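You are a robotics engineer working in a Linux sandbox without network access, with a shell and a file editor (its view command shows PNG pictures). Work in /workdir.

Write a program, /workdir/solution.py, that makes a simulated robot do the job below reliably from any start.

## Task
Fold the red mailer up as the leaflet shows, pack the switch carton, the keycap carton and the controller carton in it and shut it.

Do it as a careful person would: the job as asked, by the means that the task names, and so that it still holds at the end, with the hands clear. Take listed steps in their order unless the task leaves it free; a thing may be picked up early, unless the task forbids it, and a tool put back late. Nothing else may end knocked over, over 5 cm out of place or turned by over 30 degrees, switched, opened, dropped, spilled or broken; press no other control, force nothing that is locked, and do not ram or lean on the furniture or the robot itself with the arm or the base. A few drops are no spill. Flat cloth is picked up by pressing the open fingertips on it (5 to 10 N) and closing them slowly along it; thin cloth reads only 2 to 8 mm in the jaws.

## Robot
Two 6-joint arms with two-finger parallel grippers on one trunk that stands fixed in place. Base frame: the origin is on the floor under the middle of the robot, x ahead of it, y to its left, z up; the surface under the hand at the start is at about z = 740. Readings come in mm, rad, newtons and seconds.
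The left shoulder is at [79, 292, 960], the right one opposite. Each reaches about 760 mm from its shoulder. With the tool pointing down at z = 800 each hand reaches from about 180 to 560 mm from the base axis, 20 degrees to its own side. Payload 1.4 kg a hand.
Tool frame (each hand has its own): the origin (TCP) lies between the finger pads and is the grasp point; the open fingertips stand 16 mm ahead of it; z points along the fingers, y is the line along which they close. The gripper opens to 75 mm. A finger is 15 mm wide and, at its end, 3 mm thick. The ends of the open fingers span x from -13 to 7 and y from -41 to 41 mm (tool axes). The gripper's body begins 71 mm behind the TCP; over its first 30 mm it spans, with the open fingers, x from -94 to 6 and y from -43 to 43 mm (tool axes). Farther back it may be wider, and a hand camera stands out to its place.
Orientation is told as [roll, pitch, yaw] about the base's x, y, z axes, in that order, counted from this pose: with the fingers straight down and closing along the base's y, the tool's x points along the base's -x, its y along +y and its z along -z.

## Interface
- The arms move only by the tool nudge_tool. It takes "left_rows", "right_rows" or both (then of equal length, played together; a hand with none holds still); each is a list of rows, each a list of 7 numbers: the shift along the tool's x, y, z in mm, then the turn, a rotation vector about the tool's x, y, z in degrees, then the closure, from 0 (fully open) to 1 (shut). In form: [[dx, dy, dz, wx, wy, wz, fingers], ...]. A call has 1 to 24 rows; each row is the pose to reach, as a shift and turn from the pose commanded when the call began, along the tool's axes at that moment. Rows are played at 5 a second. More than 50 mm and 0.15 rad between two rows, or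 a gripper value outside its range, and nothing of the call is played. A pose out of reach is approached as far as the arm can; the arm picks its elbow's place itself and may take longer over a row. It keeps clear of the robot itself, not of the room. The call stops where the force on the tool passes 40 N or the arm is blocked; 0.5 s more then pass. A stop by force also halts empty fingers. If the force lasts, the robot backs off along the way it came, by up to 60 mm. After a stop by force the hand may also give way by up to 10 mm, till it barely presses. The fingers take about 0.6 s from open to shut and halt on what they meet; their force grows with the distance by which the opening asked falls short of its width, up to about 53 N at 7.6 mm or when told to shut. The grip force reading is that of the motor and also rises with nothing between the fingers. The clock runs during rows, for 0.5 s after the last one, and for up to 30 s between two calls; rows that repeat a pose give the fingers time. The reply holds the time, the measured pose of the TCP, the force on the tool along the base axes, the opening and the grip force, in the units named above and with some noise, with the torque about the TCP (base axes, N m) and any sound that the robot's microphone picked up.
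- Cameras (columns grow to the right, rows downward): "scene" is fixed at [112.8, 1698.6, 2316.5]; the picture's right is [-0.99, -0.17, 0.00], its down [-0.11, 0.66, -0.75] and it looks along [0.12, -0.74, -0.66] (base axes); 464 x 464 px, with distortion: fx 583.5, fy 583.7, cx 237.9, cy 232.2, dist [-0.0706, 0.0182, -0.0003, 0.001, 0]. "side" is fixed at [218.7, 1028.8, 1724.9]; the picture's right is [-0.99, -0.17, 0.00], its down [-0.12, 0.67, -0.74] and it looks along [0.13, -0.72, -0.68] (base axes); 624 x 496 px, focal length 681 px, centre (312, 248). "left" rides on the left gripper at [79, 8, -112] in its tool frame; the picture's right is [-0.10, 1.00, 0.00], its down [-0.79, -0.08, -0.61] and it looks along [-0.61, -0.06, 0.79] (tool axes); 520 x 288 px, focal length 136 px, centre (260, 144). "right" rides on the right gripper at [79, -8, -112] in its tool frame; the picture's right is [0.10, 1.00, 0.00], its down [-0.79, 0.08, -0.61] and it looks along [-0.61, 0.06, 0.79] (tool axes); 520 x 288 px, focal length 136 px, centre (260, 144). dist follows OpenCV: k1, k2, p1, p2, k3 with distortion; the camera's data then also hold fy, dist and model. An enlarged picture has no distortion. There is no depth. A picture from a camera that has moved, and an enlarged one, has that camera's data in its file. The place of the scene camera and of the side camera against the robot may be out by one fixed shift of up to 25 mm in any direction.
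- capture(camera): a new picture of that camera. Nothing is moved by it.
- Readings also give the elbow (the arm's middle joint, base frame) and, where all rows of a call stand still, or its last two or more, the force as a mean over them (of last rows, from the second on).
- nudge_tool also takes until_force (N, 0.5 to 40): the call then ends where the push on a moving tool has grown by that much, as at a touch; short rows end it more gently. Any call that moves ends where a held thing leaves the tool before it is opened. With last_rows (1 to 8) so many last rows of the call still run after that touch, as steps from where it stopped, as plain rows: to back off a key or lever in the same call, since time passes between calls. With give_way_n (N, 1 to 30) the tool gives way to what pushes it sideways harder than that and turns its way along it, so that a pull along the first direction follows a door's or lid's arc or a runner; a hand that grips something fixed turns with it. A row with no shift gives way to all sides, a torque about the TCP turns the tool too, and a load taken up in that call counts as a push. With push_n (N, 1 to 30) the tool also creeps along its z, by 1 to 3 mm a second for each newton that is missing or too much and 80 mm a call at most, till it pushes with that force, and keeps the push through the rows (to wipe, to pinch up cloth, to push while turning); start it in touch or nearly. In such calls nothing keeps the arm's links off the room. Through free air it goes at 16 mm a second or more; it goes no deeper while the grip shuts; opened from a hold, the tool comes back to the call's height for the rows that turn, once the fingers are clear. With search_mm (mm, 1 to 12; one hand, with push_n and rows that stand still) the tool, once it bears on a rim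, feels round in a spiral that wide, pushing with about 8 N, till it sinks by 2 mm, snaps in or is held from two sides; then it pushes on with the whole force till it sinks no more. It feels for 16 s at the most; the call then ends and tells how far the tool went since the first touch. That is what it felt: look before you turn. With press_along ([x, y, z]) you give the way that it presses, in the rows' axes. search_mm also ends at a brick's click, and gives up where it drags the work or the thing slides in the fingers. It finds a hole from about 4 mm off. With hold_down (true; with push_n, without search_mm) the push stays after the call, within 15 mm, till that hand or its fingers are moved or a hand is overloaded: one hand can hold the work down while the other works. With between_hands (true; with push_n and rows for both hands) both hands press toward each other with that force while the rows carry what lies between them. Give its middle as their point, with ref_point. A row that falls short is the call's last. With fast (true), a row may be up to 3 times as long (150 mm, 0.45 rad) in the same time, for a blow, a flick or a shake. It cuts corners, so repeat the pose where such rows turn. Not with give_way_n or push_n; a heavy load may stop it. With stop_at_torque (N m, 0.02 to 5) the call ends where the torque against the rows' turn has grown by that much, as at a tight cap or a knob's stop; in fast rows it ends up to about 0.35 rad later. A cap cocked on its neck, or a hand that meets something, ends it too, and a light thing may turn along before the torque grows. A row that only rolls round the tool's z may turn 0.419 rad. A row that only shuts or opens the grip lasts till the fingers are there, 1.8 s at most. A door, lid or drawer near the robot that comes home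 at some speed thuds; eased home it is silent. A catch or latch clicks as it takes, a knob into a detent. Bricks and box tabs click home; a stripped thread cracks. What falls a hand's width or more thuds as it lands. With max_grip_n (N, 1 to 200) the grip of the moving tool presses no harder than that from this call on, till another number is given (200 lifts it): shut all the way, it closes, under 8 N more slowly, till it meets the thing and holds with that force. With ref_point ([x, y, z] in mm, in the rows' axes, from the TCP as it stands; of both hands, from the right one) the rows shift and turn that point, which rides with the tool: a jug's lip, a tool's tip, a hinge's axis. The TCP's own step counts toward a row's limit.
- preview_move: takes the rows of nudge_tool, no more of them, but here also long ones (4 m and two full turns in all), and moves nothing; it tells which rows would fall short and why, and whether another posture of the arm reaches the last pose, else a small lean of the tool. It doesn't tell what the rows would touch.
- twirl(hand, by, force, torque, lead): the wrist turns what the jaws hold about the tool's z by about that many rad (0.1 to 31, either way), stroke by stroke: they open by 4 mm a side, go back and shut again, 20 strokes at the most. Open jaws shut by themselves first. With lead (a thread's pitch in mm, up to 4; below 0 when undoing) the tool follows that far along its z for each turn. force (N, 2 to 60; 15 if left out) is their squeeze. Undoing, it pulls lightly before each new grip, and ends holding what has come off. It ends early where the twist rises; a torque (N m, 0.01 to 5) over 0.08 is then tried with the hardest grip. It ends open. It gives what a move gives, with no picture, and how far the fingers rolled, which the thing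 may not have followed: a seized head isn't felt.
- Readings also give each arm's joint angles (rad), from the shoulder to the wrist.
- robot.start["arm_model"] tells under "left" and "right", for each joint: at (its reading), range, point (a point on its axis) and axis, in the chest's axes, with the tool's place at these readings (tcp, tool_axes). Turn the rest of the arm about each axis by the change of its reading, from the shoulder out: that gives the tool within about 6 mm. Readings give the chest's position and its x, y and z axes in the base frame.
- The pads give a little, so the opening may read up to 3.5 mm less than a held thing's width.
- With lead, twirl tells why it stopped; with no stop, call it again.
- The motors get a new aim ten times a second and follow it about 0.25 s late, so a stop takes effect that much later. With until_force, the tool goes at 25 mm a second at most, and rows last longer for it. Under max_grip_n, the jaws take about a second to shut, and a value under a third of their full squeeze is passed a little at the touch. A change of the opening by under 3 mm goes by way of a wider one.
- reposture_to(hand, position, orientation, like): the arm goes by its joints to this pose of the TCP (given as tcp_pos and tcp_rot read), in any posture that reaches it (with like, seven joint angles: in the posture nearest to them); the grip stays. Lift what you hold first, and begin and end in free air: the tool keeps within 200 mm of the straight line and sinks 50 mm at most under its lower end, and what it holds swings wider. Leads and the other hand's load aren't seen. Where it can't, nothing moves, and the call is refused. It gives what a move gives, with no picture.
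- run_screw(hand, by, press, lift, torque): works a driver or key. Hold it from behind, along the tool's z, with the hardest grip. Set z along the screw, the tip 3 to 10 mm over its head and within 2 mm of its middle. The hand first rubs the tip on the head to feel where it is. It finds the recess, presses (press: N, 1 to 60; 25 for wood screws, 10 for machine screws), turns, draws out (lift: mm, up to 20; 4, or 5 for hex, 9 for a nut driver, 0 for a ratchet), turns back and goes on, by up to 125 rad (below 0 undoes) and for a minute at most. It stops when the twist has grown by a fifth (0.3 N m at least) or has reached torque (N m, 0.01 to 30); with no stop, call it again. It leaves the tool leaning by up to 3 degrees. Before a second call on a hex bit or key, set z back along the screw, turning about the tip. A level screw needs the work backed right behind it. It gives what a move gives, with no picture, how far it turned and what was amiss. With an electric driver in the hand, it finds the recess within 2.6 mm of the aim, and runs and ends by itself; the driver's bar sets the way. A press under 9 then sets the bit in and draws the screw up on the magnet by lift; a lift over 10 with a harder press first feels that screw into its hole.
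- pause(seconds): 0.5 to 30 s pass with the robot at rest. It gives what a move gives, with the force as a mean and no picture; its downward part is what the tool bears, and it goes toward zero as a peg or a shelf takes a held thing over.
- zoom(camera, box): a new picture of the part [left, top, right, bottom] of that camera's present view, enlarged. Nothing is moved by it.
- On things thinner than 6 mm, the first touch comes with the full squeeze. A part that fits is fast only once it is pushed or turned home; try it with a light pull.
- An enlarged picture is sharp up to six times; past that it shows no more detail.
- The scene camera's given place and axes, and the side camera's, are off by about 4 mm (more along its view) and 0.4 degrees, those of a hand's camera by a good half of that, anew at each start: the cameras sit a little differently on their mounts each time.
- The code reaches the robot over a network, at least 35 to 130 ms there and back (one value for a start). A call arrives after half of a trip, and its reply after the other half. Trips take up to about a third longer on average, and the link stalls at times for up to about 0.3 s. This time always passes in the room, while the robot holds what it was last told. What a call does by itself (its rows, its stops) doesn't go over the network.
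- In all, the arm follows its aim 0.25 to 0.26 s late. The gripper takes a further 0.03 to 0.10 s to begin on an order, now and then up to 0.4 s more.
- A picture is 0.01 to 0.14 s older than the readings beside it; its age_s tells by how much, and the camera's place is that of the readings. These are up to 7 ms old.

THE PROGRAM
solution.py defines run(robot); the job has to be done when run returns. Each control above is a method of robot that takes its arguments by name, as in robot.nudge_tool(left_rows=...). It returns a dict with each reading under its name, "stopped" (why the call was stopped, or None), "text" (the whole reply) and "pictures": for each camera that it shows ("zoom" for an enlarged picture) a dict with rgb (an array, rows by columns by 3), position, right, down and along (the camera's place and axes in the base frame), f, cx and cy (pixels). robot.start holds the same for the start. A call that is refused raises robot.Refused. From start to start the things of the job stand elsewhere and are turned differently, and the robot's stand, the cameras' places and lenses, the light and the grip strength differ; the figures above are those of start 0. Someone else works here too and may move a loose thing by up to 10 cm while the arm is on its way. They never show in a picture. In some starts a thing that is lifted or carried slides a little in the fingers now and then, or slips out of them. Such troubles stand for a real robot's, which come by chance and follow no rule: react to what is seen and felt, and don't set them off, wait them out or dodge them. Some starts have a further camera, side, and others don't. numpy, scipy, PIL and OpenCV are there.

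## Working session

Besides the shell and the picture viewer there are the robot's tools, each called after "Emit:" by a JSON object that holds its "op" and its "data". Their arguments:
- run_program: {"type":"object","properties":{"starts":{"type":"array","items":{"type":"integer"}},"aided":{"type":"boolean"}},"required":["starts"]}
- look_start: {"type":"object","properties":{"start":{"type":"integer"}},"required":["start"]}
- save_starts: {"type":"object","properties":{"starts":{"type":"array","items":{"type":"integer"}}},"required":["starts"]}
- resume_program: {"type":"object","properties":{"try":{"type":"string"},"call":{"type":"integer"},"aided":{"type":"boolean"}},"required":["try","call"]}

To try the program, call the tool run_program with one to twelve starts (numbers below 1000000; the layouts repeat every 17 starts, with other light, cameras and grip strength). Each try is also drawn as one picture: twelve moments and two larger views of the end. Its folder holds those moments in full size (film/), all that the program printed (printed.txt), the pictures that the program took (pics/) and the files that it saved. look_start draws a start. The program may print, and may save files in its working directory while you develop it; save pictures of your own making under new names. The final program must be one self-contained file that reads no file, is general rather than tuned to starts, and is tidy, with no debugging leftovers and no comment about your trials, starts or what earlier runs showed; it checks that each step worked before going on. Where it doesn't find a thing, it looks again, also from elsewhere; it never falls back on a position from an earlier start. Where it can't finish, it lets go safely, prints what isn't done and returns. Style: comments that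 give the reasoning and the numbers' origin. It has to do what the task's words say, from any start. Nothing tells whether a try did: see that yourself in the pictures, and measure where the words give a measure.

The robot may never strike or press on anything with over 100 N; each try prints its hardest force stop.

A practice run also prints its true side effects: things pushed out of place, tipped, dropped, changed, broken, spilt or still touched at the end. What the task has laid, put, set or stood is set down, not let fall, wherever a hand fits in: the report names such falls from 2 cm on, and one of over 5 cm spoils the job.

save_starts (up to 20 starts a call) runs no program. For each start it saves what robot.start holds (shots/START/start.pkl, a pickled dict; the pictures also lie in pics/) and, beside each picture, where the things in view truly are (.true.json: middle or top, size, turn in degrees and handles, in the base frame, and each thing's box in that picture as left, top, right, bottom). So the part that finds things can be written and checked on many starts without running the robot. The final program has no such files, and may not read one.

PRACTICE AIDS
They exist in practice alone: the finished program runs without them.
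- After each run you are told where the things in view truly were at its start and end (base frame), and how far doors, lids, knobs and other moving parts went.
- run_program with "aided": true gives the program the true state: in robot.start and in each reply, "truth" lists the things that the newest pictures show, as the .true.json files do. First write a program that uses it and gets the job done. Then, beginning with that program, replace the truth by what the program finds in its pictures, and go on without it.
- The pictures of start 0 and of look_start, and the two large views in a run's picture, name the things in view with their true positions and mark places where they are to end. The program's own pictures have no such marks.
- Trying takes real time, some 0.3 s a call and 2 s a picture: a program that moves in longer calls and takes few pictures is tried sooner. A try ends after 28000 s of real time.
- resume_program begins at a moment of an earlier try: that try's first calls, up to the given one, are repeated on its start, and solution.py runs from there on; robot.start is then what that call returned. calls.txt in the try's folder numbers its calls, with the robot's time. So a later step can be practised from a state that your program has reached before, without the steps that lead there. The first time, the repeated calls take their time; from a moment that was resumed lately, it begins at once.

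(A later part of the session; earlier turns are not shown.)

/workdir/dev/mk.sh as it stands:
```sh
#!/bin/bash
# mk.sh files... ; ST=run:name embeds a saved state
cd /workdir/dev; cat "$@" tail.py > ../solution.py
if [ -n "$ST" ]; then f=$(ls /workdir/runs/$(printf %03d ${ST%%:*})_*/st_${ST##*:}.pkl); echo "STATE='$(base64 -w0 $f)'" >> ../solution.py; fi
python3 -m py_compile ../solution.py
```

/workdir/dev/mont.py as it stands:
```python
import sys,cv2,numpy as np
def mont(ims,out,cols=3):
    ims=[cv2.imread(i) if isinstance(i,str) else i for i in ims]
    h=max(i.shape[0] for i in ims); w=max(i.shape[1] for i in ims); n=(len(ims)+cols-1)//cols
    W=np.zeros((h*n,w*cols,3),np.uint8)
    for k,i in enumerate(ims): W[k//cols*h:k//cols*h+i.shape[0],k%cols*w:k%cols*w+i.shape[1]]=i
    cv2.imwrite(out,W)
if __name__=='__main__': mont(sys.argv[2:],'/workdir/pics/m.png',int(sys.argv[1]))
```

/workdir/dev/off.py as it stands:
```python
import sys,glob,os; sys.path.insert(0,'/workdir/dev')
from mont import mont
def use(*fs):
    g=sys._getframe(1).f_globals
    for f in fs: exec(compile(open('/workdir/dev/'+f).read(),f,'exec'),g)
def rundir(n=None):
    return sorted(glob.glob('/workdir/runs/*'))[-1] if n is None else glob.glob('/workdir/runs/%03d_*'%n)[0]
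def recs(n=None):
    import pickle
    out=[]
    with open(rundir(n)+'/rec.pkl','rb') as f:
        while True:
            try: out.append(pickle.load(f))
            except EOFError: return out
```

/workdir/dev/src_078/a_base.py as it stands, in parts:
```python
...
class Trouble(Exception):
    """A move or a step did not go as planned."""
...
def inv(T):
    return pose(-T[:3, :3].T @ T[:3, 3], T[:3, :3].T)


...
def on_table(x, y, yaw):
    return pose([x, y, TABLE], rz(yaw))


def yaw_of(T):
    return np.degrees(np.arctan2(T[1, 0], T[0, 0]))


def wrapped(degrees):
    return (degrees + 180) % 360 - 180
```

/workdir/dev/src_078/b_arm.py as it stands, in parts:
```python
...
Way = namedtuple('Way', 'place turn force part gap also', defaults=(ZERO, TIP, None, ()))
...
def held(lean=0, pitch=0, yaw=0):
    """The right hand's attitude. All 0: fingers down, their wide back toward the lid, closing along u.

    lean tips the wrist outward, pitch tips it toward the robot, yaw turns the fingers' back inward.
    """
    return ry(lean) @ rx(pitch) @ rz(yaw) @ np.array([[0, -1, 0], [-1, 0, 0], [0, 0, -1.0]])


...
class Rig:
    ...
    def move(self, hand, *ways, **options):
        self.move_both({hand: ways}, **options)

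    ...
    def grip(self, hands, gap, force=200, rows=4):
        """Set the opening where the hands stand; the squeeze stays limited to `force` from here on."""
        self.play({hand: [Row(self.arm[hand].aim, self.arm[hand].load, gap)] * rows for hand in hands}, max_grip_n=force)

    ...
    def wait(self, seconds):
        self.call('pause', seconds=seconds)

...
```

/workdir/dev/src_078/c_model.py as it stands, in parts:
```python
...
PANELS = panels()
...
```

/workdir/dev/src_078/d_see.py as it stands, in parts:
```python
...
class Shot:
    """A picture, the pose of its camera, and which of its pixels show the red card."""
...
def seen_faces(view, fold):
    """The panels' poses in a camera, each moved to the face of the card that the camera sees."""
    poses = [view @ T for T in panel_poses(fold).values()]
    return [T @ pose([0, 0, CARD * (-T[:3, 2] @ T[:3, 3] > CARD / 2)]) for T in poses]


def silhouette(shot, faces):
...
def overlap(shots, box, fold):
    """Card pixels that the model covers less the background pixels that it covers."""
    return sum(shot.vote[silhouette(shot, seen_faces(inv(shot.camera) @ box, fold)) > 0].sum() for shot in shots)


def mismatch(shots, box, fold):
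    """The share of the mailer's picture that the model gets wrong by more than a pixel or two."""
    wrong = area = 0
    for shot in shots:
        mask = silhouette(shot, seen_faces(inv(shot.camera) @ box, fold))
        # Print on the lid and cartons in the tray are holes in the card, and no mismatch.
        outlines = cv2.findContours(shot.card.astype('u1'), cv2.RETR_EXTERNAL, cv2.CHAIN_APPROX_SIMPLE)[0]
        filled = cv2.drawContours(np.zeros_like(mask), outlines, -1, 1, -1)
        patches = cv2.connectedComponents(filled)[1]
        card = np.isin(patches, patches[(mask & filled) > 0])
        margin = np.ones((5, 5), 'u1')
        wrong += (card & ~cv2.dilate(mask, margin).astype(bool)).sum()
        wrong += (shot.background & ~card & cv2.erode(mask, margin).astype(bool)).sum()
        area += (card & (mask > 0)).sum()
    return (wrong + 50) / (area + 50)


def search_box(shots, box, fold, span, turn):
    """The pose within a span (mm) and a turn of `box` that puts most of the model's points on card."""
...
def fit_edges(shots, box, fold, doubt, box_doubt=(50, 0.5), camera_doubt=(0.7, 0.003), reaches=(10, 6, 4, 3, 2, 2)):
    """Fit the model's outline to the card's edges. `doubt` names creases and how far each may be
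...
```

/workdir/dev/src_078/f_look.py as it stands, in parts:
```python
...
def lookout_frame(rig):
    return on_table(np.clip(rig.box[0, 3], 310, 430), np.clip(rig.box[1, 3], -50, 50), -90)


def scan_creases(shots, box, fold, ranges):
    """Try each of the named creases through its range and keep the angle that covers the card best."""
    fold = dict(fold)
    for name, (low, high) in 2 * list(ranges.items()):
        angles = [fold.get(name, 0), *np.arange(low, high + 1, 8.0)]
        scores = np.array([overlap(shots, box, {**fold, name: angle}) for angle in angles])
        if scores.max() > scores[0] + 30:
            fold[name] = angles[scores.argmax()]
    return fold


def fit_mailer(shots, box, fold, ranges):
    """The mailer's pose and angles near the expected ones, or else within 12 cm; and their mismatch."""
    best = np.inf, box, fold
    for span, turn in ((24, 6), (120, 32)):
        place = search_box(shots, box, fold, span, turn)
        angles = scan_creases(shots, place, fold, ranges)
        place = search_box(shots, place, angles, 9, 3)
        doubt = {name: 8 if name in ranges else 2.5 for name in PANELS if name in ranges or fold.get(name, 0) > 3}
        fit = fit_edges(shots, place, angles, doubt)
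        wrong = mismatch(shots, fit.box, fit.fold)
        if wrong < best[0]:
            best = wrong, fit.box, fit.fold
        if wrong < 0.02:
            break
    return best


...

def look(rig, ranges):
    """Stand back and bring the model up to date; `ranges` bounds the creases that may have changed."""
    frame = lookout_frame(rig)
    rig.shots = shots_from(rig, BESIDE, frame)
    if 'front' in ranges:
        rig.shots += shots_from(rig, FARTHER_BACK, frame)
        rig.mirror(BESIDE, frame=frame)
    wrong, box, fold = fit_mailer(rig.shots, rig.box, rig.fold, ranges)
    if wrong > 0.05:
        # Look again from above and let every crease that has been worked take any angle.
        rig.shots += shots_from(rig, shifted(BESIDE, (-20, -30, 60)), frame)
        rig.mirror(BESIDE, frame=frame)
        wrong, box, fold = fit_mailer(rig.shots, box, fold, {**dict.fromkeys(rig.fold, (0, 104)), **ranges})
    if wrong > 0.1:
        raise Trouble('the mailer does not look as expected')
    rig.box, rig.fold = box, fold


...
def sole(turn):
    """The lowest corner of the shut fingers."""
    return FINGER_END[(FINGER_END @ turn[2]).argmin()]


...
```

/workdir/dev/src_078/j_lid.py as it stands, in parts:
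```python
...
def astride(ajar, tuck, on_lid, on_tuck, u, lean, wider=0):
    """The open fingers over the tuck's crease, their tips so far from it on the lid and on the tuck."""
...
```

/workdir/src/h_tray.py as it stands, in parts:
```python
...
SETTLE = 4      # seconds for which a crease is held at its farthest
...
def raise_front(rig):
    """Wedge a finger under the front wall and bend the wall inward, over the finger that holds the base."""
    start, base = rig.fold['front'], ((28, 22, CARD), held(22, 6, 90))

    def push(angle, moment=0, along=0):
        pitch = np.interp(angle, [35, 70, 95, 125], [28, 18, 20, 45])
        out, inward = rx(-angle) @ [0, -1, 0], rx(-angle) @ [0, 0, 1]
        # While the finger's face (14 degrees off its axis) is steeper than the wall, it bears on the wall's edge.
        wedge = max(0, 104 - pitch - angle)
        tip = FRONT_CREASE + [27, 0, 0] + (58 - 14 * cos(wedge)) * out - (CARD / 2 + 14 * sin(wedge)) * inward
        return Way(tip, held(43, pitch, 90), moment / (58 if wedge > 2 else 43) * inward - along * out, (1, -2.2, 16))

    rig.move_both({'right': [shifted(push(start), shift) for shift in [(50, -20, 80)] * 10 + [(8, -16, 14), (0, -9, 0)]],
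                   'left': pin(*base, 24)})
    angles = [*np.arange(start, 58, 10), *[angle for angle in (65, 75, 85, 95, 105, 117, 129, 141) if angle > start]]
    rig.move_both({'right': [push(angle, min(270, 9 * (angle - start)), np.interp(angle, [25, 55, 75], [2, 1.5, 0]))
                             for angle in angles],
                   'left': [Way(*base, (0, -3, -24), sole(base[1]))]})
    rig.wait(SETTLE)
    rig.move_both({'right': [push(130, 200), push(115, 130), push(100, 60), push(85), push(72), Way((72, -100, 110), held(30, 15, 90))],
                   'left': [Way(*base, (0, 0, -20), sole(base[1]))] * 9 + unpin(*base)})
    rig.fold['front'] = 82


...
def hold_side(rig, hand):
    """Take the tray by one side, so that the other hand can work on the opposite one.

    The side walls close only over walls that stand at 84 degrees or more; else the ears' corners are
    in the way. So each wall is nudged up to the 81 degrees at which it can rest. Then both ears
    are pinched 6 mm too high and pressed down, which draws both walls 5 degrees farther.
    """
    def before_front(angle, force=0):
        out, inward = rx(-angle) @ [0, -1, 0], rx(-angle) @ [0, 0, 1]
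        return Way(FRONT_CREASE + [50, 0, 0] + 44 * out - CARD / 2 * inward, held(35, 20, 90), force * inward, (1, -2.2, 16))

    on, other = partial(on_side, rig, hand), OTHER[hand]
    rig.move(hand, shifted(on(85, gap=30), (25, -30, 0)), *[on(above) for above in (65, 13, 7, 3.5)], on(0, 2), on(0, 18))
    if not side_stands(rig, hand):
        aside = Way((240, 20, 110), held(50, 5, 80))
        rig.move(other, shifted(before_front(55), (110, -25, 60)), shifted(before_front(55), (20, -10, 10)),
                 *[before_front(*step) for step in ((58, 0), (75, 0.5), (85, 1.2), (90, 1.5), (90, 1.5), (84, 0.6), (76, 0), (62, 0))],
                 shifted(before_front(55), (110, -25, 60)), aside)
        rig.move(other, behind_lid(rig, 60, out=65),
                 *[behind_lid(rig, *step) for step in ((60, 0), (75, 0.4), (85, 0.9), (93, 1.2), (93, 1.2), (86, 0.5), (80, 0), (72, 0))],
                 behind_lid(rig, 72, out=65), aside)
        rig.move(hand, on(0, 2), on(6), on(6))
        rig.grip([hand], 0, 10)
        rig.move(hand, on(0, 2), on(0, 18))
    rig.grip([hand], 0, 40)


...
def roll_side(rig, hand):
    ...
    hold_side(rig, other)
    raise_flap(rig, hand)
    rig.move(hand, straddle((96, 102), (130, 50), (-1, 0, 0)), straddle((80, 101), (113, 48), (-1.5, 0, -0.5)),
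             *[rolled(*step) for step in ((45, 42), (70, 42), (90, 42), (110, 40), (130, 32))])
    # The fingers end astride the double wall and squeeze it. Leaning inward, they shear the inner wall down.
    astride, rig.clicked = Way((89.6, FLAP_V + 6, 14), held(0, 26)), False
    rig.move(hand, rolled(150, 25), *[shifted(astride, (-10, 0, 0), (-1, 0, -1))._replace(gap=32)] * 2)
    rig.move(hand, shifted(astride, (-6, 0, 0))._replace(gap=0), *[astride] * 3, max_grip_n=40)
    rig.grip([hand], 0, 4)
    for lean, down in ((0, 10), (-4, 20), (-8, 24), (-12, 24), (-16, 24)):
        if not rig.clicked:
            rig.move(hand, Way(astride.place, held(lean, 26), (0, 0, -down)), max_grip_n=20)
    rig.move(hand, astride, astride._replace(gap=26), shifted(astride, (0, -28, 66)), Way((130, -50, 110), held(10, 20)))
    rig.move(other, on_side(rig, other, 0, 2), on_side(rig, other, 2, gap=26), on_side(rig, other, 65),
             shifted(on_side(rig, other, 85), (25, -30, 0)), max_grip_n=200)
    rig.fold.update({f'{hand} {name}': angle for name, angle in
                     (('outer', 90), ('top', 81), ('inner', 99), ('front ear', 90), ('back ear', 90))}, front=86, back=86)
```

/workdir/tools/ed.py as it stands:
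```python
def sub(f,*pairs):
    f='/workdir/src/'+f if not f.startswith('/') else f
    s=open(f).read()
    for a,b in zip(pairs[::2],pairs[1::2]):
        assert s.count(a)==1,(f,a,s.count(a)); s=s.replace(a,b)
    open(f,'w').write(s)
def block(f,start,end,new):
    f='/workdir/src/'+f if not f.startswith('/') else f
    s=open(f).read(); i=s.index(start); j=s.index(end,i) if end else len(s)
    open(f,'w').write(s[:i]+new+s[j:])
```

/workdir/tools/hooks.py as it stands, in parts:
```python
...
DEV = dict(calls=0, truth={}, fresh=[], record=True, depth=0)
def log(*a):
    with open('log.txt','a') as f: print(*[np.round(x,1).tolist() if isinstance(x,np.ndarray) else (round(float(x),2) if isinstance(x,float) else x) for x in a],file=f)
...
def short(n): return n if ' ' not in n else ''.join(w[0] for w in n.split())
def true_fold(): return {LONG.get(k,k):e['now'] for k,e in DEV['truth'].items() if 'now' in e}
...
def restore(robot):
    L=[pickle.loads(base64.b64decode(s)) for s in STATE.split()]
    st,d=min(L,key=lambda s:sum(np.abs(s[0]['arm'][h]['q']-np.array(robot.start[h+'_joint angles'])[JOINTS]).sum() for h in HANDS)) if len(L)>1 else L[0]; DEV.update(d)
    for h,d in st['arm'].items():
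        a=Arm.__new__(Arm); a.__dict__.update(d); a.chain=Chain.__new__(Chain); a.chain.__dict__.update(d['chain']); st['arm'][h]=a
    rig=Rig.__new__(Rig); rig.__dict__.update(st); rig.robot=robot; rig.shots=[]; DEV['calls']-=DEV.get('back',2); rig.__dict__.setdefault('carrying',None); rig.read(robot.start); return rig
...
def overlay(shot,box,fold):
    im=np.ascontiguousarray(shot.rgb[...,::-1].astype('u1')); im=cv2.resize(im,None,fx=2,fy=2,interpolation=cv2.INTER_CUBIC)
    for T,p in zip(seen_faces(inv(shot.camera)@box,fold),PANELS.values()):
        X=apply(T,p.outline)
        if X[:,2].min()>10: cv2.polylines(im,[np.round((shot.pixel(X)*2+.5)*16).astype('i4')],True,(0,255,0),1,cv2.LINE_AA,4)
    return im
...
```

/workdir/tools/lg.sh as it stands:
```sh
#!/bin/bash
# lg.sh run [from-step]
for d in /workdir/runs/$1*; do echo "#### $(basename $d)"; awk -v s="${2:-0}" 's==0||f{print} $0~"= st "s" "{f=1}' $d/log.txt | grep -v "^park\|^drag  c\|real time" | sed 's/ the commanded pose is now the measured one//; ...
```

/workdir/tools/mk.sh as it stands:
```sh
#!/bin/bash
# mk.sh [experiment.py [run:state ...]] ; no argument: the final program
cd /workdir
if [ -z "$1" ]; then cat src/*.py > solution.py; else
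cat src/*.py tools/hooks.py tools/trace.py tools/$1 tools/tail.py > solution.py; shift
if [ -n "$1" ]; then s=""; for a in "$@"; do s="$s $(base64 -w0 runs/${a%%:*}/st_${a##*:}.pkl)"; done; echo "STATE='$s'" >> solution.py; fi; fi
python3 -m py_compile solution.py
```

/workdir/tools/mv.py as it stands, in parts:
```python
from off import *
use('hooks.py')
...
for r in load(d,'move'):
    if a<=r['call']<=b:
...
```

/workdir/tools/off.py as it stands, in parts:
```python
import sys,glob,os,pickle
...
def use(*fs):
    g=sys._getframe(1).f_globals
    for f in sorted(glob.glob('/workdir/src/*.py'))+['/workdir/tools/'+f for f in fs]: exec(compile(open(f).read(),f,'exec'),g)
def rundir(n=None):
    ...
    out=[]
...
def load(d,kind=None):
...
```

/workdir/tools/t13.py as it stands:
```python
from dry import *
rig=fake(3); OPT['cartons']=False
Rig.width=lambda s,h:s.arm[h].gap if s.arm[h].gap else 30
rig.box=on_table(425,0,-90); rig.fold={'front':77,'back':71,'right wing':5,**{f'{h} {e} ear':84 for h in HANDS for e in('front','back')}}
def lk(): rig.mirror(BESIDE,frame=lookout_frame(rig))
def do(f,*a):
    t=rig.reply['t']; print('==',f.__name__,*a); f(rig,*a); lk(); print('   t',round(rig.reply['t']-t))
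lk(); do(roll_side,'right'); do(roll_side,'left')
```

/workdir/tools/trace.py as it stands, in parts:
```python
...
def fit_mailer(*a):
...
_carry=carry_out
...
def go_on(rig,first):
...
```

```bash
cd /workdir; python3 - <<'EOF'
import sys; sys.path.insert(0,'/workdir/tools')
from ed import *
sub('h_tray.py',"((0, 10), (-4, 20), (-8, 24), (-12, 24), (-16, 24))","((0, 10), (-3, 20), (-6, 24), (-9, 24))")
EOF
cat > tools/x4.py <<'EOF'
_carry.__defaults__=(1,)
def run(robot):
    rig=restore(robot); DEV['until']=11
    go_on(rig,DEV['step'])
EOF
tools/mk.sh x4.py 078_start12:9 078_start3:9 078_start5:9 078_start8:9
```

```text
(no output)
```

Emit:
{"op": "resume_program", "data": {"try": "078_start12", "call": 199, "aided": true}}

```text
start 12: the program ran to its end; ended at 504 s after 52 calls; force stops 0; side effects: none; picture: runs/079_start12/film.png
truly, at the start (base frame, mm): red mailer middle [363.0, 6.0, 741.0], turned -132.0 degrees; switch carton middle [469.0, 347.0, 749.0], turned -4.0 degrees; red mailer inside top [366.0, 3.0, 743.0], turned -132.0 degrees; keycap carton middle [483.0, -300.0, 748.0], turned -73.0 degrees; controller carton middle [387.0, -328.0, 748.0], turned -169.0 degrees; red mailer front wall middle [304.0, 60.0, 741.0], turned to 0.0 degrees (shut 90.0, open 0.0); red mailer left front ear middle [381.0, 142.0, 741.0], turned to -0.0 degrees (shut 90.0, open 0.0); red mailer left outer wall middle [446.0, 96.0, 741.0], turned to -0.0 degrees (shut 90.0, open 0.0); red mailer left wall top middle [468.0, 120.0, 741.0], turned to -0.0 degrees (shut 90.0, open 0.0); red mailer right front ear middle [229.0, -24.0, 741.0], turned to -0.0 degrees (shut 90.0, open 0.0); red mailer right lid wing middle [412.0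, -178.0, 741.0], turned to 0.0 degrees (shut 90.0, open 0.0); red mailer right back ear middle [346.0, -131.0, 741.0], turned to 0.0 degrees (shut 90.0, open 0.0); red mailer back wall middle [423.0, -49.0, 741.0], turned to -0.0 degrees (shut 90.0, open 0.0); red mailer left inner wall middle [489.0, 143.0, 741.0], turned to -0.0 degrees (shut 90.0, open 0.0); red mailer right outer wall middle [281.0, -85.0, 741.0], turned to -0.0 degrees (shut 90.0, open 0.0); red mailer left back ear middle [497.0, 35.0, 741.0], turned to 0.0 degrees (shut 90.0, open 0.0)
truly, at the end (base frame, mm): red mailer middle [445.0, 5.0, 741.0], turned -89.0 degrees; switch carton middle [486.0, 379.0, 749.0], turned 1.0 degrees; red mailer inside top [449.0, 5.0, 743.0], turned -89.0 degrees; keycap carton middle [490.0, -369.0, 748.0], turned 1.0 degrees; controller carton middle [382.0, -369.0, 748.0], turned -179.0 degrees; red mailer left lid wing middle [504.0, 109.0, 849.0], turned to 0.0 degrees (shut 90.0, open 0.0); red mailer right lid wing middle [504.0, -97.0, 850.0], turned to 5.1 degrees (shut 90.0, open 0.0); red mailer left wall top middle [444.0, 96.0, 800.0], turned to 78.6 degrees (shut 90.0, open 0.0); red mailer right wall top middle [446.0, -85.0, 800.0], turned to 78.8 degrees (shut 90.0, open 0.0); red mailer left front ear middle [412.0, 95.0, 772.0], turned to 89.4 degrees (shut 90.0, open 0.0); red mailer left outer wall middle [444.0, 99.0, 771.0], turned to 89.6 degrees (shut 90.0, open 0.0); red mailer right front ear middle [414.0, -85.0, 772.0], turned to 89.4 degrees (shut 90.0, open 0.0); red mailer right outer wall middle [446.0, -88.0, 771.0], turned to 89.6 degrees (shut 90.0, open 0.0); red mailer left inner wall middle [444.0, 92.0, 773.0], turned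 to 100.5 degrees (shut 90.0, open 0.0); red mailer right inner wall middle [446.0, -81.0, 773.0], turned to 100.4 degrees (shut 90.0, open 0.0); red mailer left back ear middle [476.0, 96.0, 771.0], turned to 89.4 degrees (shut 90.0, open 0.0)
truly, parts that move: red mailer front wall turns from 90 (shut) to 0 (open) degrees: 0 at the start, 0 to 140.4 on the way, 83.1 at the end; red mailer left front ear turns from 90 (shut) to 0 (open) degrees: -0 at the start, -11.5 to 144.9 on the way, 89.4 at the end; red mailer left outer wall turns from 90 (shut) to 0 (open) degrees: -0 at the start, -0.1 to 90.5 on the way, 89.6 at the end; red mailer left wall top turns from 90 (shut) to 0 (open) degrees: -0 at the start, -0.2 to 88.4 on the way, 78.6 at the end; red mailer right front ear turns from 90 (shut) to 0 (open) degrees: -0 at the start, -11.5 to 149.5 on the way, 89.4 at the end; red mailer right lid wing turns from 90 (shut) to 0 (open) degrees: 0 at the start, 0 to 16.5 on the way, 5.1 at the end; red mailer right back ear turns from 90 (shut) to 0 (open) degrees: 0 at the start, -7.1 to 144.1 on the way, 89.4 at the end; red mailer back wall turns from 90 (shut) to 0 (open) degrees: -0 at the start, -0 to 85.6 on the way, 85.5 at the end
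```

```bash
cd /workdir; tools/lg.sh 079; python3 tools/mv.py 079_start12 199 260 front,back,lid,ro,rt,ri,lo,lt,li,lfe,lbe
```

```text
#### 079_start12

  !! call 217 'heard: click']
roll_side right c219 t449 click > c226 t457 [0.022] @434 -0 -90 err -11 -4 -0.3 | front=83/83? back=86/86? ro=89/90 rt=74/79 ri=99/100 [st10]
  !! call 240 'heard: click']
roll_side left c242 t496 click > c249 t504 [0.032] @436 1 -90 err -9 -4 -1.1 | front=83/83? back=86/86? lo=90/90 lt=73/79 li=98/100 [st11]
EXC SystemError('until') [('run', 1656), ('run', 1651), ('go_on', 1647), ('carry_out', 1644)]

199 402 (-95, 2, 3) (50, -66, 43) w30/0 F20/-0 back=70 front=81 lbe=82 lfe=84 | 439 5 741 y-91 t0
200 404 (-95, 2, 3) (239, 18, 110) w30/0 F19/0 back=70 front=81 lbe=82 lfe=84 | 439 5 741 y-91 t0
201 409 (-95, 3, 4) (240, 17, 108) w30/0 F20/-1 back=82 front=81 lbe=82 lfe=84 lid=1 | 438 5 741 y-92 t0
202 411 (-96, 5, 9) (240, 17, 108) w30/0 F-1/0 back=81 front=81 lbe=82 lfe=84 lid=1 | 438 5 741 y-92 t0
203 414 (-94, 6, 11) (240, 17, 108) w3/0 F-1/1 back=81 front=81 lbe=88 lfe=88 lid=1 | 441 7 741 y-91 t0
204 416 (-93, 0, 3) (240, 17, 108) w3/0 F20/-0 back=85 front=83 lbe=89 lfe=89 | 441 7 741 y-91 t0
205 418 (-94, 1, 3) (240, 17, 108) w3/0 F19/-0 back=85 front=83 lbe=89 lfe=89 | 441 7 741 y-91 t0
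206 422 (-95, 5, 6) (244, -10, 15) w2/0 F8/0 back=85 front=83 lbe=89 lfe=89 lo=7 | 441 8 752 y-91 t7
207 423 (-95, 5, 6) (196, -9, 9) w2/0 F8/-1 back=85 front=83 lbe=89 lfe=89 lo=7 | 441 8 752 y-91 t7
208 424 (-93, 0, 3) (192, -9, 19) w2/0 F20/-2 back=85 front=83 lbe=90 lfe=89 ri=6 ro=11 rt=7 | 441 7 741 y-91 t0
209 427 (-94, 1, 3) (100, -11, 41) w3/0 F20/-2 lbe=90 lfe=90 ri=5 ro=78 rt=6 | 442 9 741 y-90 t0
210 432 (-95, 1, 3) (69, -8, 36) w3/43 F18/3 front=83 lbe=90 lfe=90 ri=40 ro=90 rt=87 | 442 9 741 y-90 t0
211 434 (-95, 1, 3) (76, -2, 18) w3/30 F20/2 front=83 lbe=90 lfe=90 ri=68 ro=90 rt=87 | 442 9 741 y-90 t0
212 435 (-95, 1, 3) (87, -1, 16) w3/9 F20/0 front=83 lbe=90 lfe=90 ri=106 ro=90 rt=74 | 442 9 741 y-90 t0
213 437 (-95, 1, 3) (87, -1, 16) w3/9 F20/-0 front=83 lbe=90 lfe=90 ri=106 ro=90 rt=74 | 442 9 741 y-90 t0
214 438 (-95, 1, 3) (86, -4, 14) w3/9 F19/5 front=83 lbe=90 lfe=90 ri=106 ro=90 rt=74 | 442 9 741 y-90 t0
215 439 (-95, 1, 3) (85, -7, 10) w3/9 F17/19 front=83 lbe=90 lfe=90 ri=105 ro=90 rt=76 | 442 9 741 y-90 t0
216 441 (-95, 1, 3) (85, -10, 8) w3/10 F19/21 front=83 lbe=90 lfe=90 ri=102 ro=90 rt=79 | 442 9 741 y-90 t0
217 442 (-95, 1, 3) (85, -8, 9) w3/11 F20/22 front=83 lbe=90 lfe=90 ri=100 ro=90 rt=80 | 442 9 741 y-90 t0
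218 446 (-95, 1, 3) (131, -49, 111) w3/25 F20/0 back=86 front=83 lbe=90 lfe=90 ro=90 rt=79 | 442 9 741 y-90 t0
219 449 (-121, -20, 92) (131, -50, 111) w26/25 F0/-1 lbe=82 lfe=84 ri=100 ro=90 rt=79 | 445 4 741 y-90 t0
220 451 (-240, -27, 149) (240, -15, 149) w0/0 F0/0 lfe=84 ri=100 ro=90 rt=79 | 445 4 741 y-90 t0
223 454 (-203, 85, 79) (197, 95, 81) w0/0 F0/-0 lbe=82 ri=100 ro=90 rt=79 | 445 4 741 y-90 t0
226 457 (-239, -26, 151) (242, -14, 150) w0/0 F1/-0 lbe=82 lfe=84 ri=100 ro=90 rt=79 | 445 4 741 y-90 t0
227 464 (-241, -25, 151) (90, 1, 0) w0/30 F0/17 back=86 front=83 ri=100 ro=90 rt=79 | 445 4 741 y-90 t0
228 466 (-241, -25, 151) (89, -1, 0) w0/9 F0/18 back=86 front=83 ri=101 ro=90 rt=79 | 444 5 742 y-90 t0
229 469 (-246, -9, 15) (91, 5, 5) w0/9 F0/6 back=86 front=83 ri=101 ro=90 rt=79 | 444 4 753 y-90 t7
230 470 (-195, -9, 8) (91, 5, 5) w0/9 F-0/6 back=86 front=83 ri=101 ro=90 rt=79 | 444 4 753 y-90 t7
231 472 (-191, -10, 17) (89, -1, 0) w0/9 F-1/18 back=86 front=83 li=6 lo=11 lt=7 ri=101 ro=90 rt=80 | 443 4 741 y-89 t0
232 474 (-100, -10, 41) (91, 0, 0) w0/9 F-1/19 lbe=88 lfe=88 li=1 lo=80 lt=2 ri=101 ro=90 rt=80 | 444 2 741 y-90 t0
233 478 (-72, -8, 34) (91, 0, 0) w43/9 F4/18 front=83 lbe=90 lfe=90 li=41 lo=90 lt=88 ri=101 ro=90 rt=80 | 444 2 741 y-90 t0
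234 480 (-77, -1, 17) (91, 0, 1) w32/9 F2/19 front=83 lbe=89 lfe=89 li=70 lo=89 lt=85 ri=100 ro=90 rt=80 | 444 2 741 y-90 t0
235 482 (-89, 0, 17) (91, 0, 1) w9/9 F1/18 front=83 lbe=90 lfe=90 li=111 lo=90 lt=69 ri=100 ro=90 rt=80 | 444 2 741 y-90 t0
236 484 (-89, 0, 17) (91, 0, 1) w9/9 F2/18 front=83 lbe=90 lfe=90 li=111 lo=90 lt=69 ri=100 ro=90 rt=80 | 444 2 741 y-90 t0
237 485 (-89, -1, 15) (91, 0, 1) w9/9 F13/17 front=83 lbe=90 lfe=90 li=111 lo=90 lt=69 ri=100 ro=90 rt=80 | 444 2 741 y-90 t0
238 486 (-88, -6, 12) (91, 0, 1) w9/9 F20/18 front=83 lbe=90 lfe=90 li=110 lo=90 lt=70 ri=100 ro=90 rt=80 | 444 2 741 y-90 t0
239 488 (-89, -7, 11) (91, 0, 0) w10/9 F24/19 front=83 lbe=90 lfe=90 li=106 lo=90 lt=74 ri=100 ro=90 rt=80 | 444 2 741 y-90 t0
240 489 (-89, -7, 11) (91, 0, 0) w11/9 F26/19 front=83 lbe=90 lfe=90 li=101 lo=90 lt=80 ri=100 ro=90 rt=80 | 444 2 741 y-90 t0
241 493 (-130, -49, 110) (91, 1, 1) w26/9 F-1/19 back=86 front=83 lfe=89 lo=90 lt=79 ri=100 ro=90 rt=80 | 444 2 741 y-90 t0
242 496 (-130, -49, 109) (115, -21, 91) w26/26 F-0/-2 lfe=89 li=100 lo=90 lt=79 ri=100 ro=90 rt=79 | 445 5 741 y-89 t0
243 498 (-241, -25, 150) (239, -25, 150) w0/0 F-1/0 lbe=89 lfe=89 li=100 lo=90 lt=79 ri=100 ro=90 rt=79 | 445 5 741 y-89 t0
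246 501 (-200, 86, 79) (200, 85, 81) w0/0 F-1/0 lbe=89 lfe=89 li=100 lo=90 lt=79 ri=100 ro=90 rt=79 | 445 5 741 y-89 t0
249 504 (-240, -26, 149) (238, -24, 148) w0/0 F1/0 lbe=89 lfe=89 li=100 lo=90 lt=79 ri=100 ro=90 rt=79 | 445 5 741 y-89 t0
```

```bash
cd /workdir/tools; cat > v1.py <<'EOF'
from off import *
use('hooks.py')
S=[r for r in load('078_start3','shot') if 149<=r['call']<=155]
shots=[Shot(r['pic'],r['camera']) for r in S]; box,fold=S[0]['box'],S[0]['fold']
print([r['call'] for r in S],{k:round(v) for k,v in fold.items()})
walls = {'front': (48, 96), 'back': (48, 96), 'lid': (-8, 8)}
R={**walls,'right front ear':(0,96),'right back ear':(0,96)}
place=search_box(shots,box,fold,24,6); a=scan_creases(shots,place,fold,R); print({k:round(v) for k,v in a.items()})
w,b,f=fit_mailer(shots,box,fold,R); print(w,{k:round(v) for k,v in f.items()})
for e in range(0,100,8): print(e,[int(overlap([s],b,{**f,'right front ear':e})) for s in shots])
ims=[overlay(s,b,f) for s in shots]
cv2.imwrite('/workdir/pics/m.png',np.vstack([np.hstack([i[60:480,250:800] for i in ims[:2]]),np.hstack([i[60:480,250:800] for i in ims[2:]])]))
EOF
python3 v1.py
```

```text
[150, 151, 153, 154] {'front': 80, 'back': 82, 'lid': 4, 'right wing': 7, 'right back ear': 80, 'right front ear': 80}
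{'front': 64, 'back': 80, 'lid': 0, 'right wing': 7, 'right back ear': 80, 'right front ear': 32}
0.011257462332985881 {'front': 76, 'back': 73, 'lid': 4, 'right front ear': 35, 'right back ear': 83, 'right wing': 6}
0 [15374, 15435, 10190, 9290]
8 [15419, 15441, 10222, 9509]
16 [15419, 15441, 10249, 9705]
24 [15419, 15441, 10264, 9886]
32 [15419, 15441, 10265, 10039]
40 [15419, 15441, 10274, 10019]
48 [15419, 15441, 10277, 10025]
56 [15419, 15441, 10276, 10028]
64 [15419, 15441, 10283, 10030]
72 [15419, 15441, 10284, 10031]
80 [15419, 15441, 10289, 10032]
88 [15419, 15441, 10291, 10033]
96 [15419, 15441, 10278, 10043]
```

View /workdir/pics/m.png

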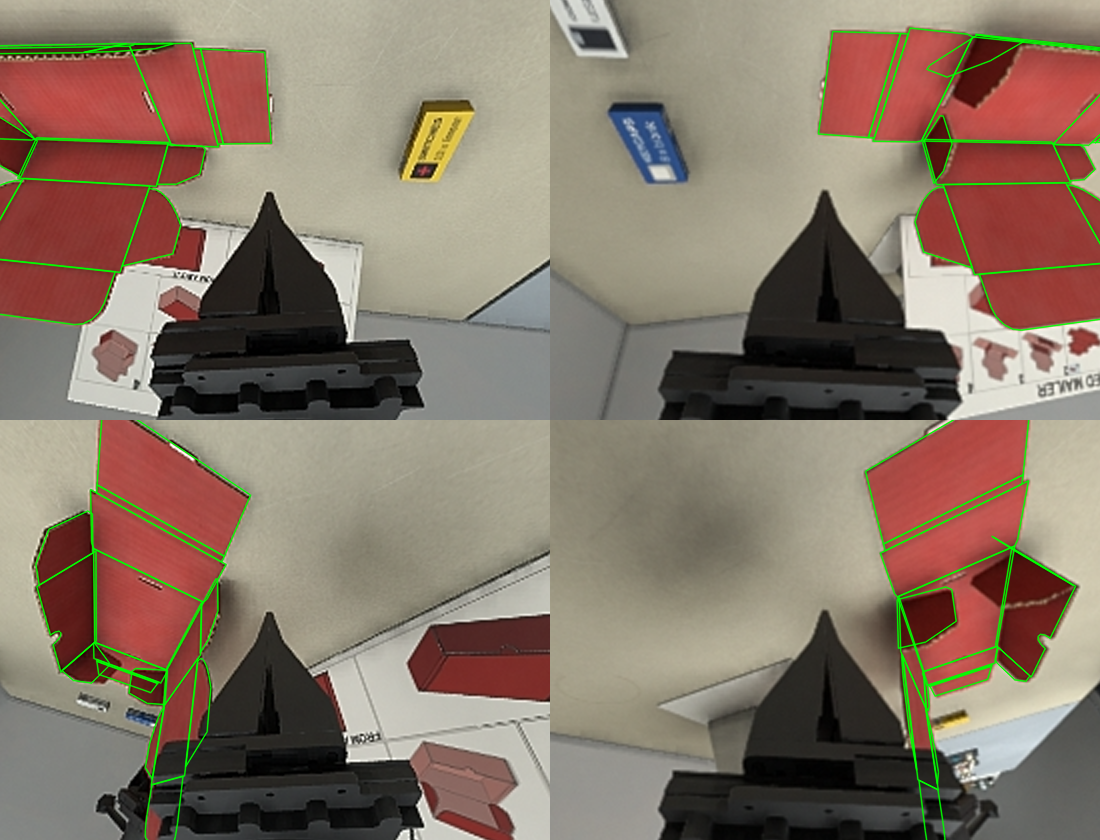

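```bash
cd /workdir/tools; cat > looks.py <<'EOF'
from off import *
use('hooks.py')
import re
walls = {'front': (48, 96), 'back': (48, 96), 'lid': (-8, 8)}
lidr = {'back': (0, 96), 'lid': (-8, 16), 'right wing': (0, 24)}
flaps = {'tuck': (0, 96), 'left wing': (0, 96), 'right wing': (0, 96)}
def ranges_for(n,h):
    return {'lift_back':lidr,'start_front':{**lidr,'front':(0,40)},'raise_front':{**walls,'front':(0,96)},'raise_back':walls,
     'fold_ears':{**walls,f'{h} front ear':(0,96),f'{h} back ear':(0,96)},'start_flap':{'back':(48,96),f'{h} outer':(0,48)},
     'roll_side':{**walls,**{f'{h} {k}':(0,104) for k in('outer','top','inner')}},'fold_tuck':{**flaps,'lid':(-8,16)},'shut_lid':{'lid':(0,96),**flaps}}.get(n,{})
def looks(d):
    steps=[]
    for l in open('/workdir/runs/'+d+'/log.txt'):
        m=re.match(r'(?:XX )?(park|drag|lift_back|start_front|raise_front|raise_back|fold_ears|start_flap|roll_side|pack|fold_tuck|shut_lid) (\w*) ?c(?:all )?(\d+)',l)
        if m: steps.append((int(m[3]),m[1],m[2]))
    G=[]
    for r in load(d,'shot'):
        if r['tag']!='look': continue
        if G and r['call']-G[-1][-1]['call']<=3 and r['fold']==G[-1][-1]['fold'] and np.allclose(r['box'],G[-1][-1]['box']): G[-1].append(r)
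        else: G.append([r])
    for g in G:
        s=[s for s in steps if s[0]<g[0]['call']][-1]; R=ranges_for(*s[1:]); g=g[:4 if 'front' in R else 2]
        DEV['truth']=g[-1]['truth']; T=true_fold(); m=DEV['truth']['red mailer']
        yield s,g,[Shot(r['pic'],r['camera']) for r in g],R,T,on_table(*m['centre'][:2],m['yaw'])
if __name__=='__main__':
  for d in sys.argv[1].split(','):
    for s,g,shots,R,T,B in looks(d):
        if s[1] in('park',) or (len(sys.argv)>2 and s[1] not in sys.argv[2]): continue
        t=time.time(); w,b,f=fit_mailer(shots,g[0]['box'],g[0]['fold'],R)
        print(d[4:],*s,'%.3f'%w,'e%.0f,%.0f,%.1f'%(*(b-B)[:2,3],wrapped(yaw_of(b)-yaw_of(B))),' '.join('%s=%.0f/%.0f'%(short(k),f.get(k,0),T[k]) for k in T if abs(f.get(k,0)-T[k])>4),'%.1fs'%(time.time()-t))
EOF
cat > v2.py <<'EOF'
from looks import *
ims=[]
for s,g,shots,R,T,B in looks('078_start3'):
    if s[1]=='pack' and s[2]!='controller':
        b=fit_edges(shots,search_box(shots,g[0]['box'],T,24,6),T,{'back':2}).box
        row=[]
        for shot in shots:
            mask = silhouette(shot, seen_faces(inv(shot.camera) @ b, T))
            outlines = cv2.findContours(shot.card.astype('u1'), cv2.RETR_EXTERNAL, cv2.CHAIN_APPROX_SIMPLE)[0]
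            filled = cv2.drawContours(np.zeros_like(mask), outlines, -1, 1, -1)
            patches = cv2.connectedComponents(filled)[1]
            card = np.isin(patches, patches[(mask & filled) > 0]); margin = np.ones((5, 5), 'u1')
            im=shot.rgb[...,::-1].astype('u1').copy()
            im[card & ~cv2.dilate(mask, margin).astype(bool)]=(255,0,255); im[shot.background & ~card & cv2.erode(mask, margin).astype(bool)]=(0,255,0)
            row.append(im)
        ims.append(np.hstack(row)); print(mismatch(shots,b,T))
cv2.imwrite('/workdir/pics/m.png',np.vstack(ims))
EOF
python3 v2.py
```

```text
0.08199207887418893
0.1093941831421193
```

View /workdir/pics/m.png

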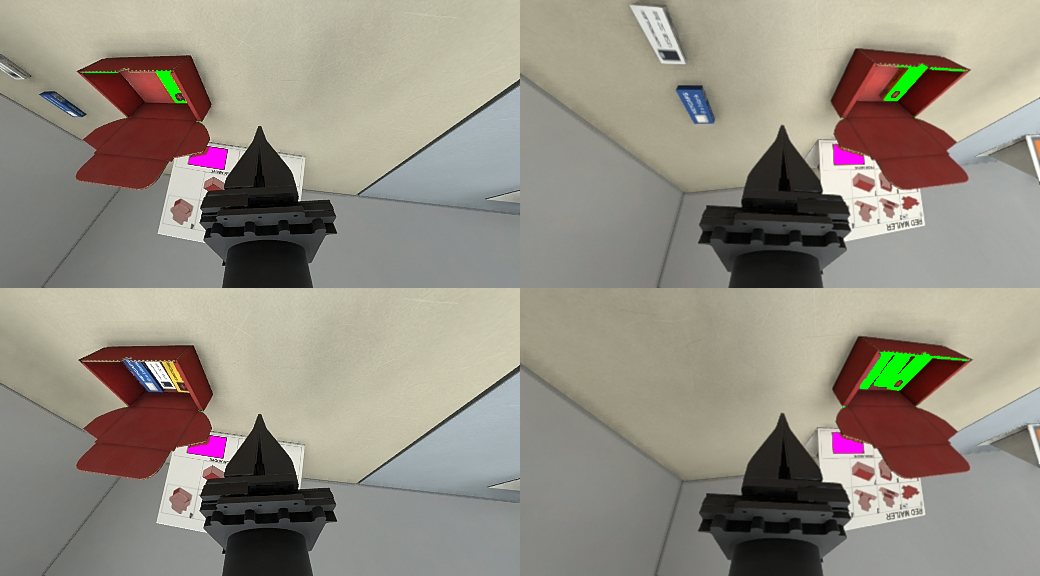

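```bash
cd /workdir/tools; cat > /tmp/e2.py <<'EOF'
import sys; sys.path.insert(0,'/workdir/tools')
from ed import *
sub('d_see.py','''        # Print on the lid and cartons in the tray are holes in the card, and no mismatch.
        outlines = cv2.findContours(shot.card.astype('u1'), cv2.RETR_EXTERNAL, cv2.CHAIN_APPROX_SIMPLE)[0]
''','''        # Cut edges, print on the lid and cartons in the tray are gaps in the red, and no mismatch.
        margin = np.ones((5, 5), 'u1')
        bridged = cv2.morphologyEx(shot.card.astype('u1'), cv2.MORPH_CLOSE, margin)
        outlines = cv2.findContours(bridged, cv2.RETR_EXTERNAL, cv2.CHAIN_APPROX_SIMPLE)[0]
''','''        card = np.isin(patches, patches[(mask & filled) > 0])
        margin = np.ones((5, 5), 'u1')
''','''        card = np.isin(patches, patches[(mask & filled) > 0])
''')
sub('f_look.py',"scores[0] + 30","scores[0] + 120",
'''    for span, turn in ((24, 6), (120, 32)):
        place = search_box(shots, box, fold, span, turn)
        angles = scan_creases(shots, place, fold, ranges)
        place = search_box(shots, place, angles, 9, 3)
        doubt = {name: 8 if name in ranges else 2.5 for name in PANELS if name in ranges or fold.get(name, 0) > 3}
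        fit = fit_edges(shots, place, angles, doubt)
''','''    doubt = {name: 8 if name in ranges else 2.5 for name in PANELS if name in ranges or fold.get(name, 0) > 3}
    for span, turn in ((24, 6), (120, 32)):
        fit = fit_edges(shots, search_box(shots, box, fold, span, turn), fold, doubt)
        for _ in range(2):
            angles = scan_creases(shots, fit.box, fit.fold, ranges)
            if angles == fit.fold:
                break
            fit = fit_edges(shots, search_box(shots, fit.box, angles, 9, 3), angles, doubt)
''')
EOF
python3 /tmp/e2.py; (python3 looks.py 078_start3,078_start5 > /tmp/a.txt &  python3 looks.py 078_start8,078_start12,079_start12 > /tmp/b.txt; wait); cat /tmp/a.txt /tmp/b.txt | sed 's/^start//' | awk 'length>45 || $(NF-2)>0.02'
```

```text
3 89 drag  0.007 e6,-3,-0.0 back=70/78 0.1s
3 192 start_flap right 0.007 e5,-1,-0.4 front=76/82 0.3s
3 211 roll_side right 0.015 e6,-1,0.1 rt=72/79 2.1s
3 225 start_flap left 0.020 e6,-2,-0.1 rt=70/78 lo=29/24 lt=0/6 li=0/5 0.8s
3 236 roll_side left 0.025 e6,-0,0.1 rt=68/78 lt=84/55 li=-3/29 8.4s
3 261 roll_side left 0.028 e7,-0,-0.0 rt=66/78 lt=68/80 li=23/99 lbe=81/89 9.2s
3 291 roll_side left 0.030 e7,-1,0.1 rt=66/78 lt=63/87 li=97/92 8.0s
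3 309 pack switch 0.036 e7,-0,-0.2 rt=66/78 lt=75/87 li=97/92 0.4s
3 327 pack controller 0.036 e7,-2,-0.1 rt=56/78 rbe=83/90 rfe=96/90 lfe=94/89 front=111/90 lt=62/87 lbe=82/89 0.4s
3 345 pack keycap 0.036 e8,-0,-0.1 rt=60/78 rbe=82/90 rfe=101/90 lfe=96/89 lt=59/87 li=97/92 lbe=82/89 0.4s
5 96 drag  0.004 e-3,-0,-0.1 back=72/78 0.1s
5 188 fold_ears left 0.006 e-3,0,-0.8 lfe=93/86 4.7s
5 202 start_flap right 0.003 e-3,1,-0.5 front=76/81 0.3s
5 221 roll_side right 0.008 e-3,-1,-0.4 rt=78/38 ri=25/67 rbe=90/82 4.5s
5 244 roll_side right 0.011 e-2,0,-0.4 rt=54/37 ri=94/70 rbe=90/82 2.4s
5 260 roll_side right 0.010 e-2,-0,0.1 lfe=91/86 rt=1/27 ri=97/71 rbe=90/82 4.2s
5 290 roll_side right 0.010 e-3,-0,-0.4 lfe=90/86 rt=13/32 ri=90/72 rbe=90/82 4.8s
8 95 drag  0.015 e-19,-0,0.0 back=69/77 0.2s
8 155 fold_ears right 0.017 e-18,-1,-0.1  5.1s
8 212 start_flap right 0.022 e-20,1,-0.4 front=77/81 0.6s
8 231 roll_side right 0.007 e-19,-0,0.4 rbe=90/83 ri=-3/63 rt=103/42 5.0s
8 247 roll_side right 0.008 e-19,-0,-0.4 rbe=89/83 ri=88/66 rt=9/31 4.6s
8 270 roll_side right 0.007 e-19,-0,0.0 rbe=90/83 ri=88/71 rt=6/21 2.0s
8 293 roll_side right 0.007 e-18,-1,-0.1 rbe=90/83 ri=91/73 rt=1/20 2.2s
12 97 drag  0.009 e-11,-3,-0.9 back=70/78 0.3s
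12 162 fold_ears right 0.013 e-9,-4,-0.8  3.4s
12 175 fold_ears right 0.011 e-9,-4,-0.9 rbe=77/82 4.3s
12 192 fold_ears left 0.010 e-10,-4,-0.8  1.6s
12 206 start_flap right 0.011 e-10,-4,-0.6 front=76/81 0.3s
12 225 roll_side right 0.020 e-10,-5,-0.3 rbe=90/82 ri=96/66 rt=96/37 5.0s
12 243 roll_side right 0.021 e-10,-4,-0.8 rbe=90/82 ri=12/68 rt=82/29 4.6s
12 269 roll_side right 0.022 e-10,-4,-0.6 rbe=90/86 ri=7/71 rt=69/5 4.6s
12 295 roll_side right 0.021 e-10,-4,-1.0 ri=24/72 rt=52/3 4.4s
12 219 roll_side right 0.022 e-11,-4,-0.3 rt=74/79 4.0s
12 242 roll_side left 0.024 e-9,-4,-1.1 li=96/100 rt=73/79 3.4s
```

```bash
cd /workdir; cat > /tmp/e3.py <<'EOF'
import sys; sys.path.insert(0,'/workdir/tools')
from ed import *
sub('h_tray.py','''    rig.grip([hand], 0, 4)
    for lean, down in ((0, 10), (-3, 20), (-6, 24), (-9, 24)):
        if not rig.clicked:
            rig.move(hand, Way(astride.place, held(lean, 26), (0, 0, -down)), max_grip_n=20)
''','''    for grip, lean, down in ((5, -5, 0), (5, -5, 12), (20, -6, 24), (20, -10, 24)):
        if not rig.clicked:
            rig.move(hand, Way(astride.place, held(lean, 26), (0, 0, -down)), max_grip_n=grip)
''',"rig.move(hand, on(0, 2), on(6), on(6))","rig.move(hand, on(0, 2), *[on(7)._replace(turn=held(0, 34.5))] * 2)",
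'''                   'left': [Way(*base, (0, -3, -24), sole(base[1]))]})
    rig.wait(SETTLE)''','''                   'left': [Way(*base, (0, -3, -24), sole(base[1]))]})
    rig.wait(5 * SETTLE)''')
sub('f_look.py','''    if wrong > 0.05:''','''    if wrong > 0.06:''','''        wrong, box, fold = fit_mailer(rig.shots, box, fold, {**dict.fromkeys(rig.fold, (0, 104)), **ranges})
    if wrong > 0.1:
        raise Trouble('the mailer does not look as expected')
    rig.box, rig.fold = box, fold
''','''        every = {**dict.fromkeys(rig.fold, (0, 104)), **ranges}
        second = fit_mailer(rig.shots, box, fold, every)
        if second[0] < 0.6 * wrong:
            (wrong, box, fold), ranges = second, every
    if wrong > 0.15:
        raise Trouble('the mailer does not look as expected')
    rig.box = box
    rig.fold.update({name: fold[name] for name in ranges})
''','''def look(rig, ranges):
    """Stand back and bring the model up to date; `ranges` bounds the creases that may have changed."""
    frame = lookout_frame(rig)
''','''def look(rig, ranges):
    """Stand back and bring the model up to date; `ranges` bounds the creases that may have changed."""
    frame = lookout_frame(rig)
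    if 'back' in rig.fold:      # any jolt moves the standing lid
        ranges = {**{name: rig.fold.get(name, 0) + np.array([-16, 16]) for name in ('back', 'lid')}, **ranges}
''')
EOF
python3 /tmp/e3.py; cd tools; python3 t13.py | grep -i "hands\|LINK\|STRAIN\|shelf\|==\|lid"; ./mk.sh full.py
```

```text
== roll_side right
   roll_side:239 [1 rows] r.fin-rfe -1@0, hands 7@0
== roll_side left
   roll_side:239 [1 rows] l.fin-lfe -1@0, l.fin-lbe 2@0, hands 6@0
   roll_side:240 [14 rows] l.fin-lfe -1@2, l.fin-lbe -1@4, hands 12@0
```

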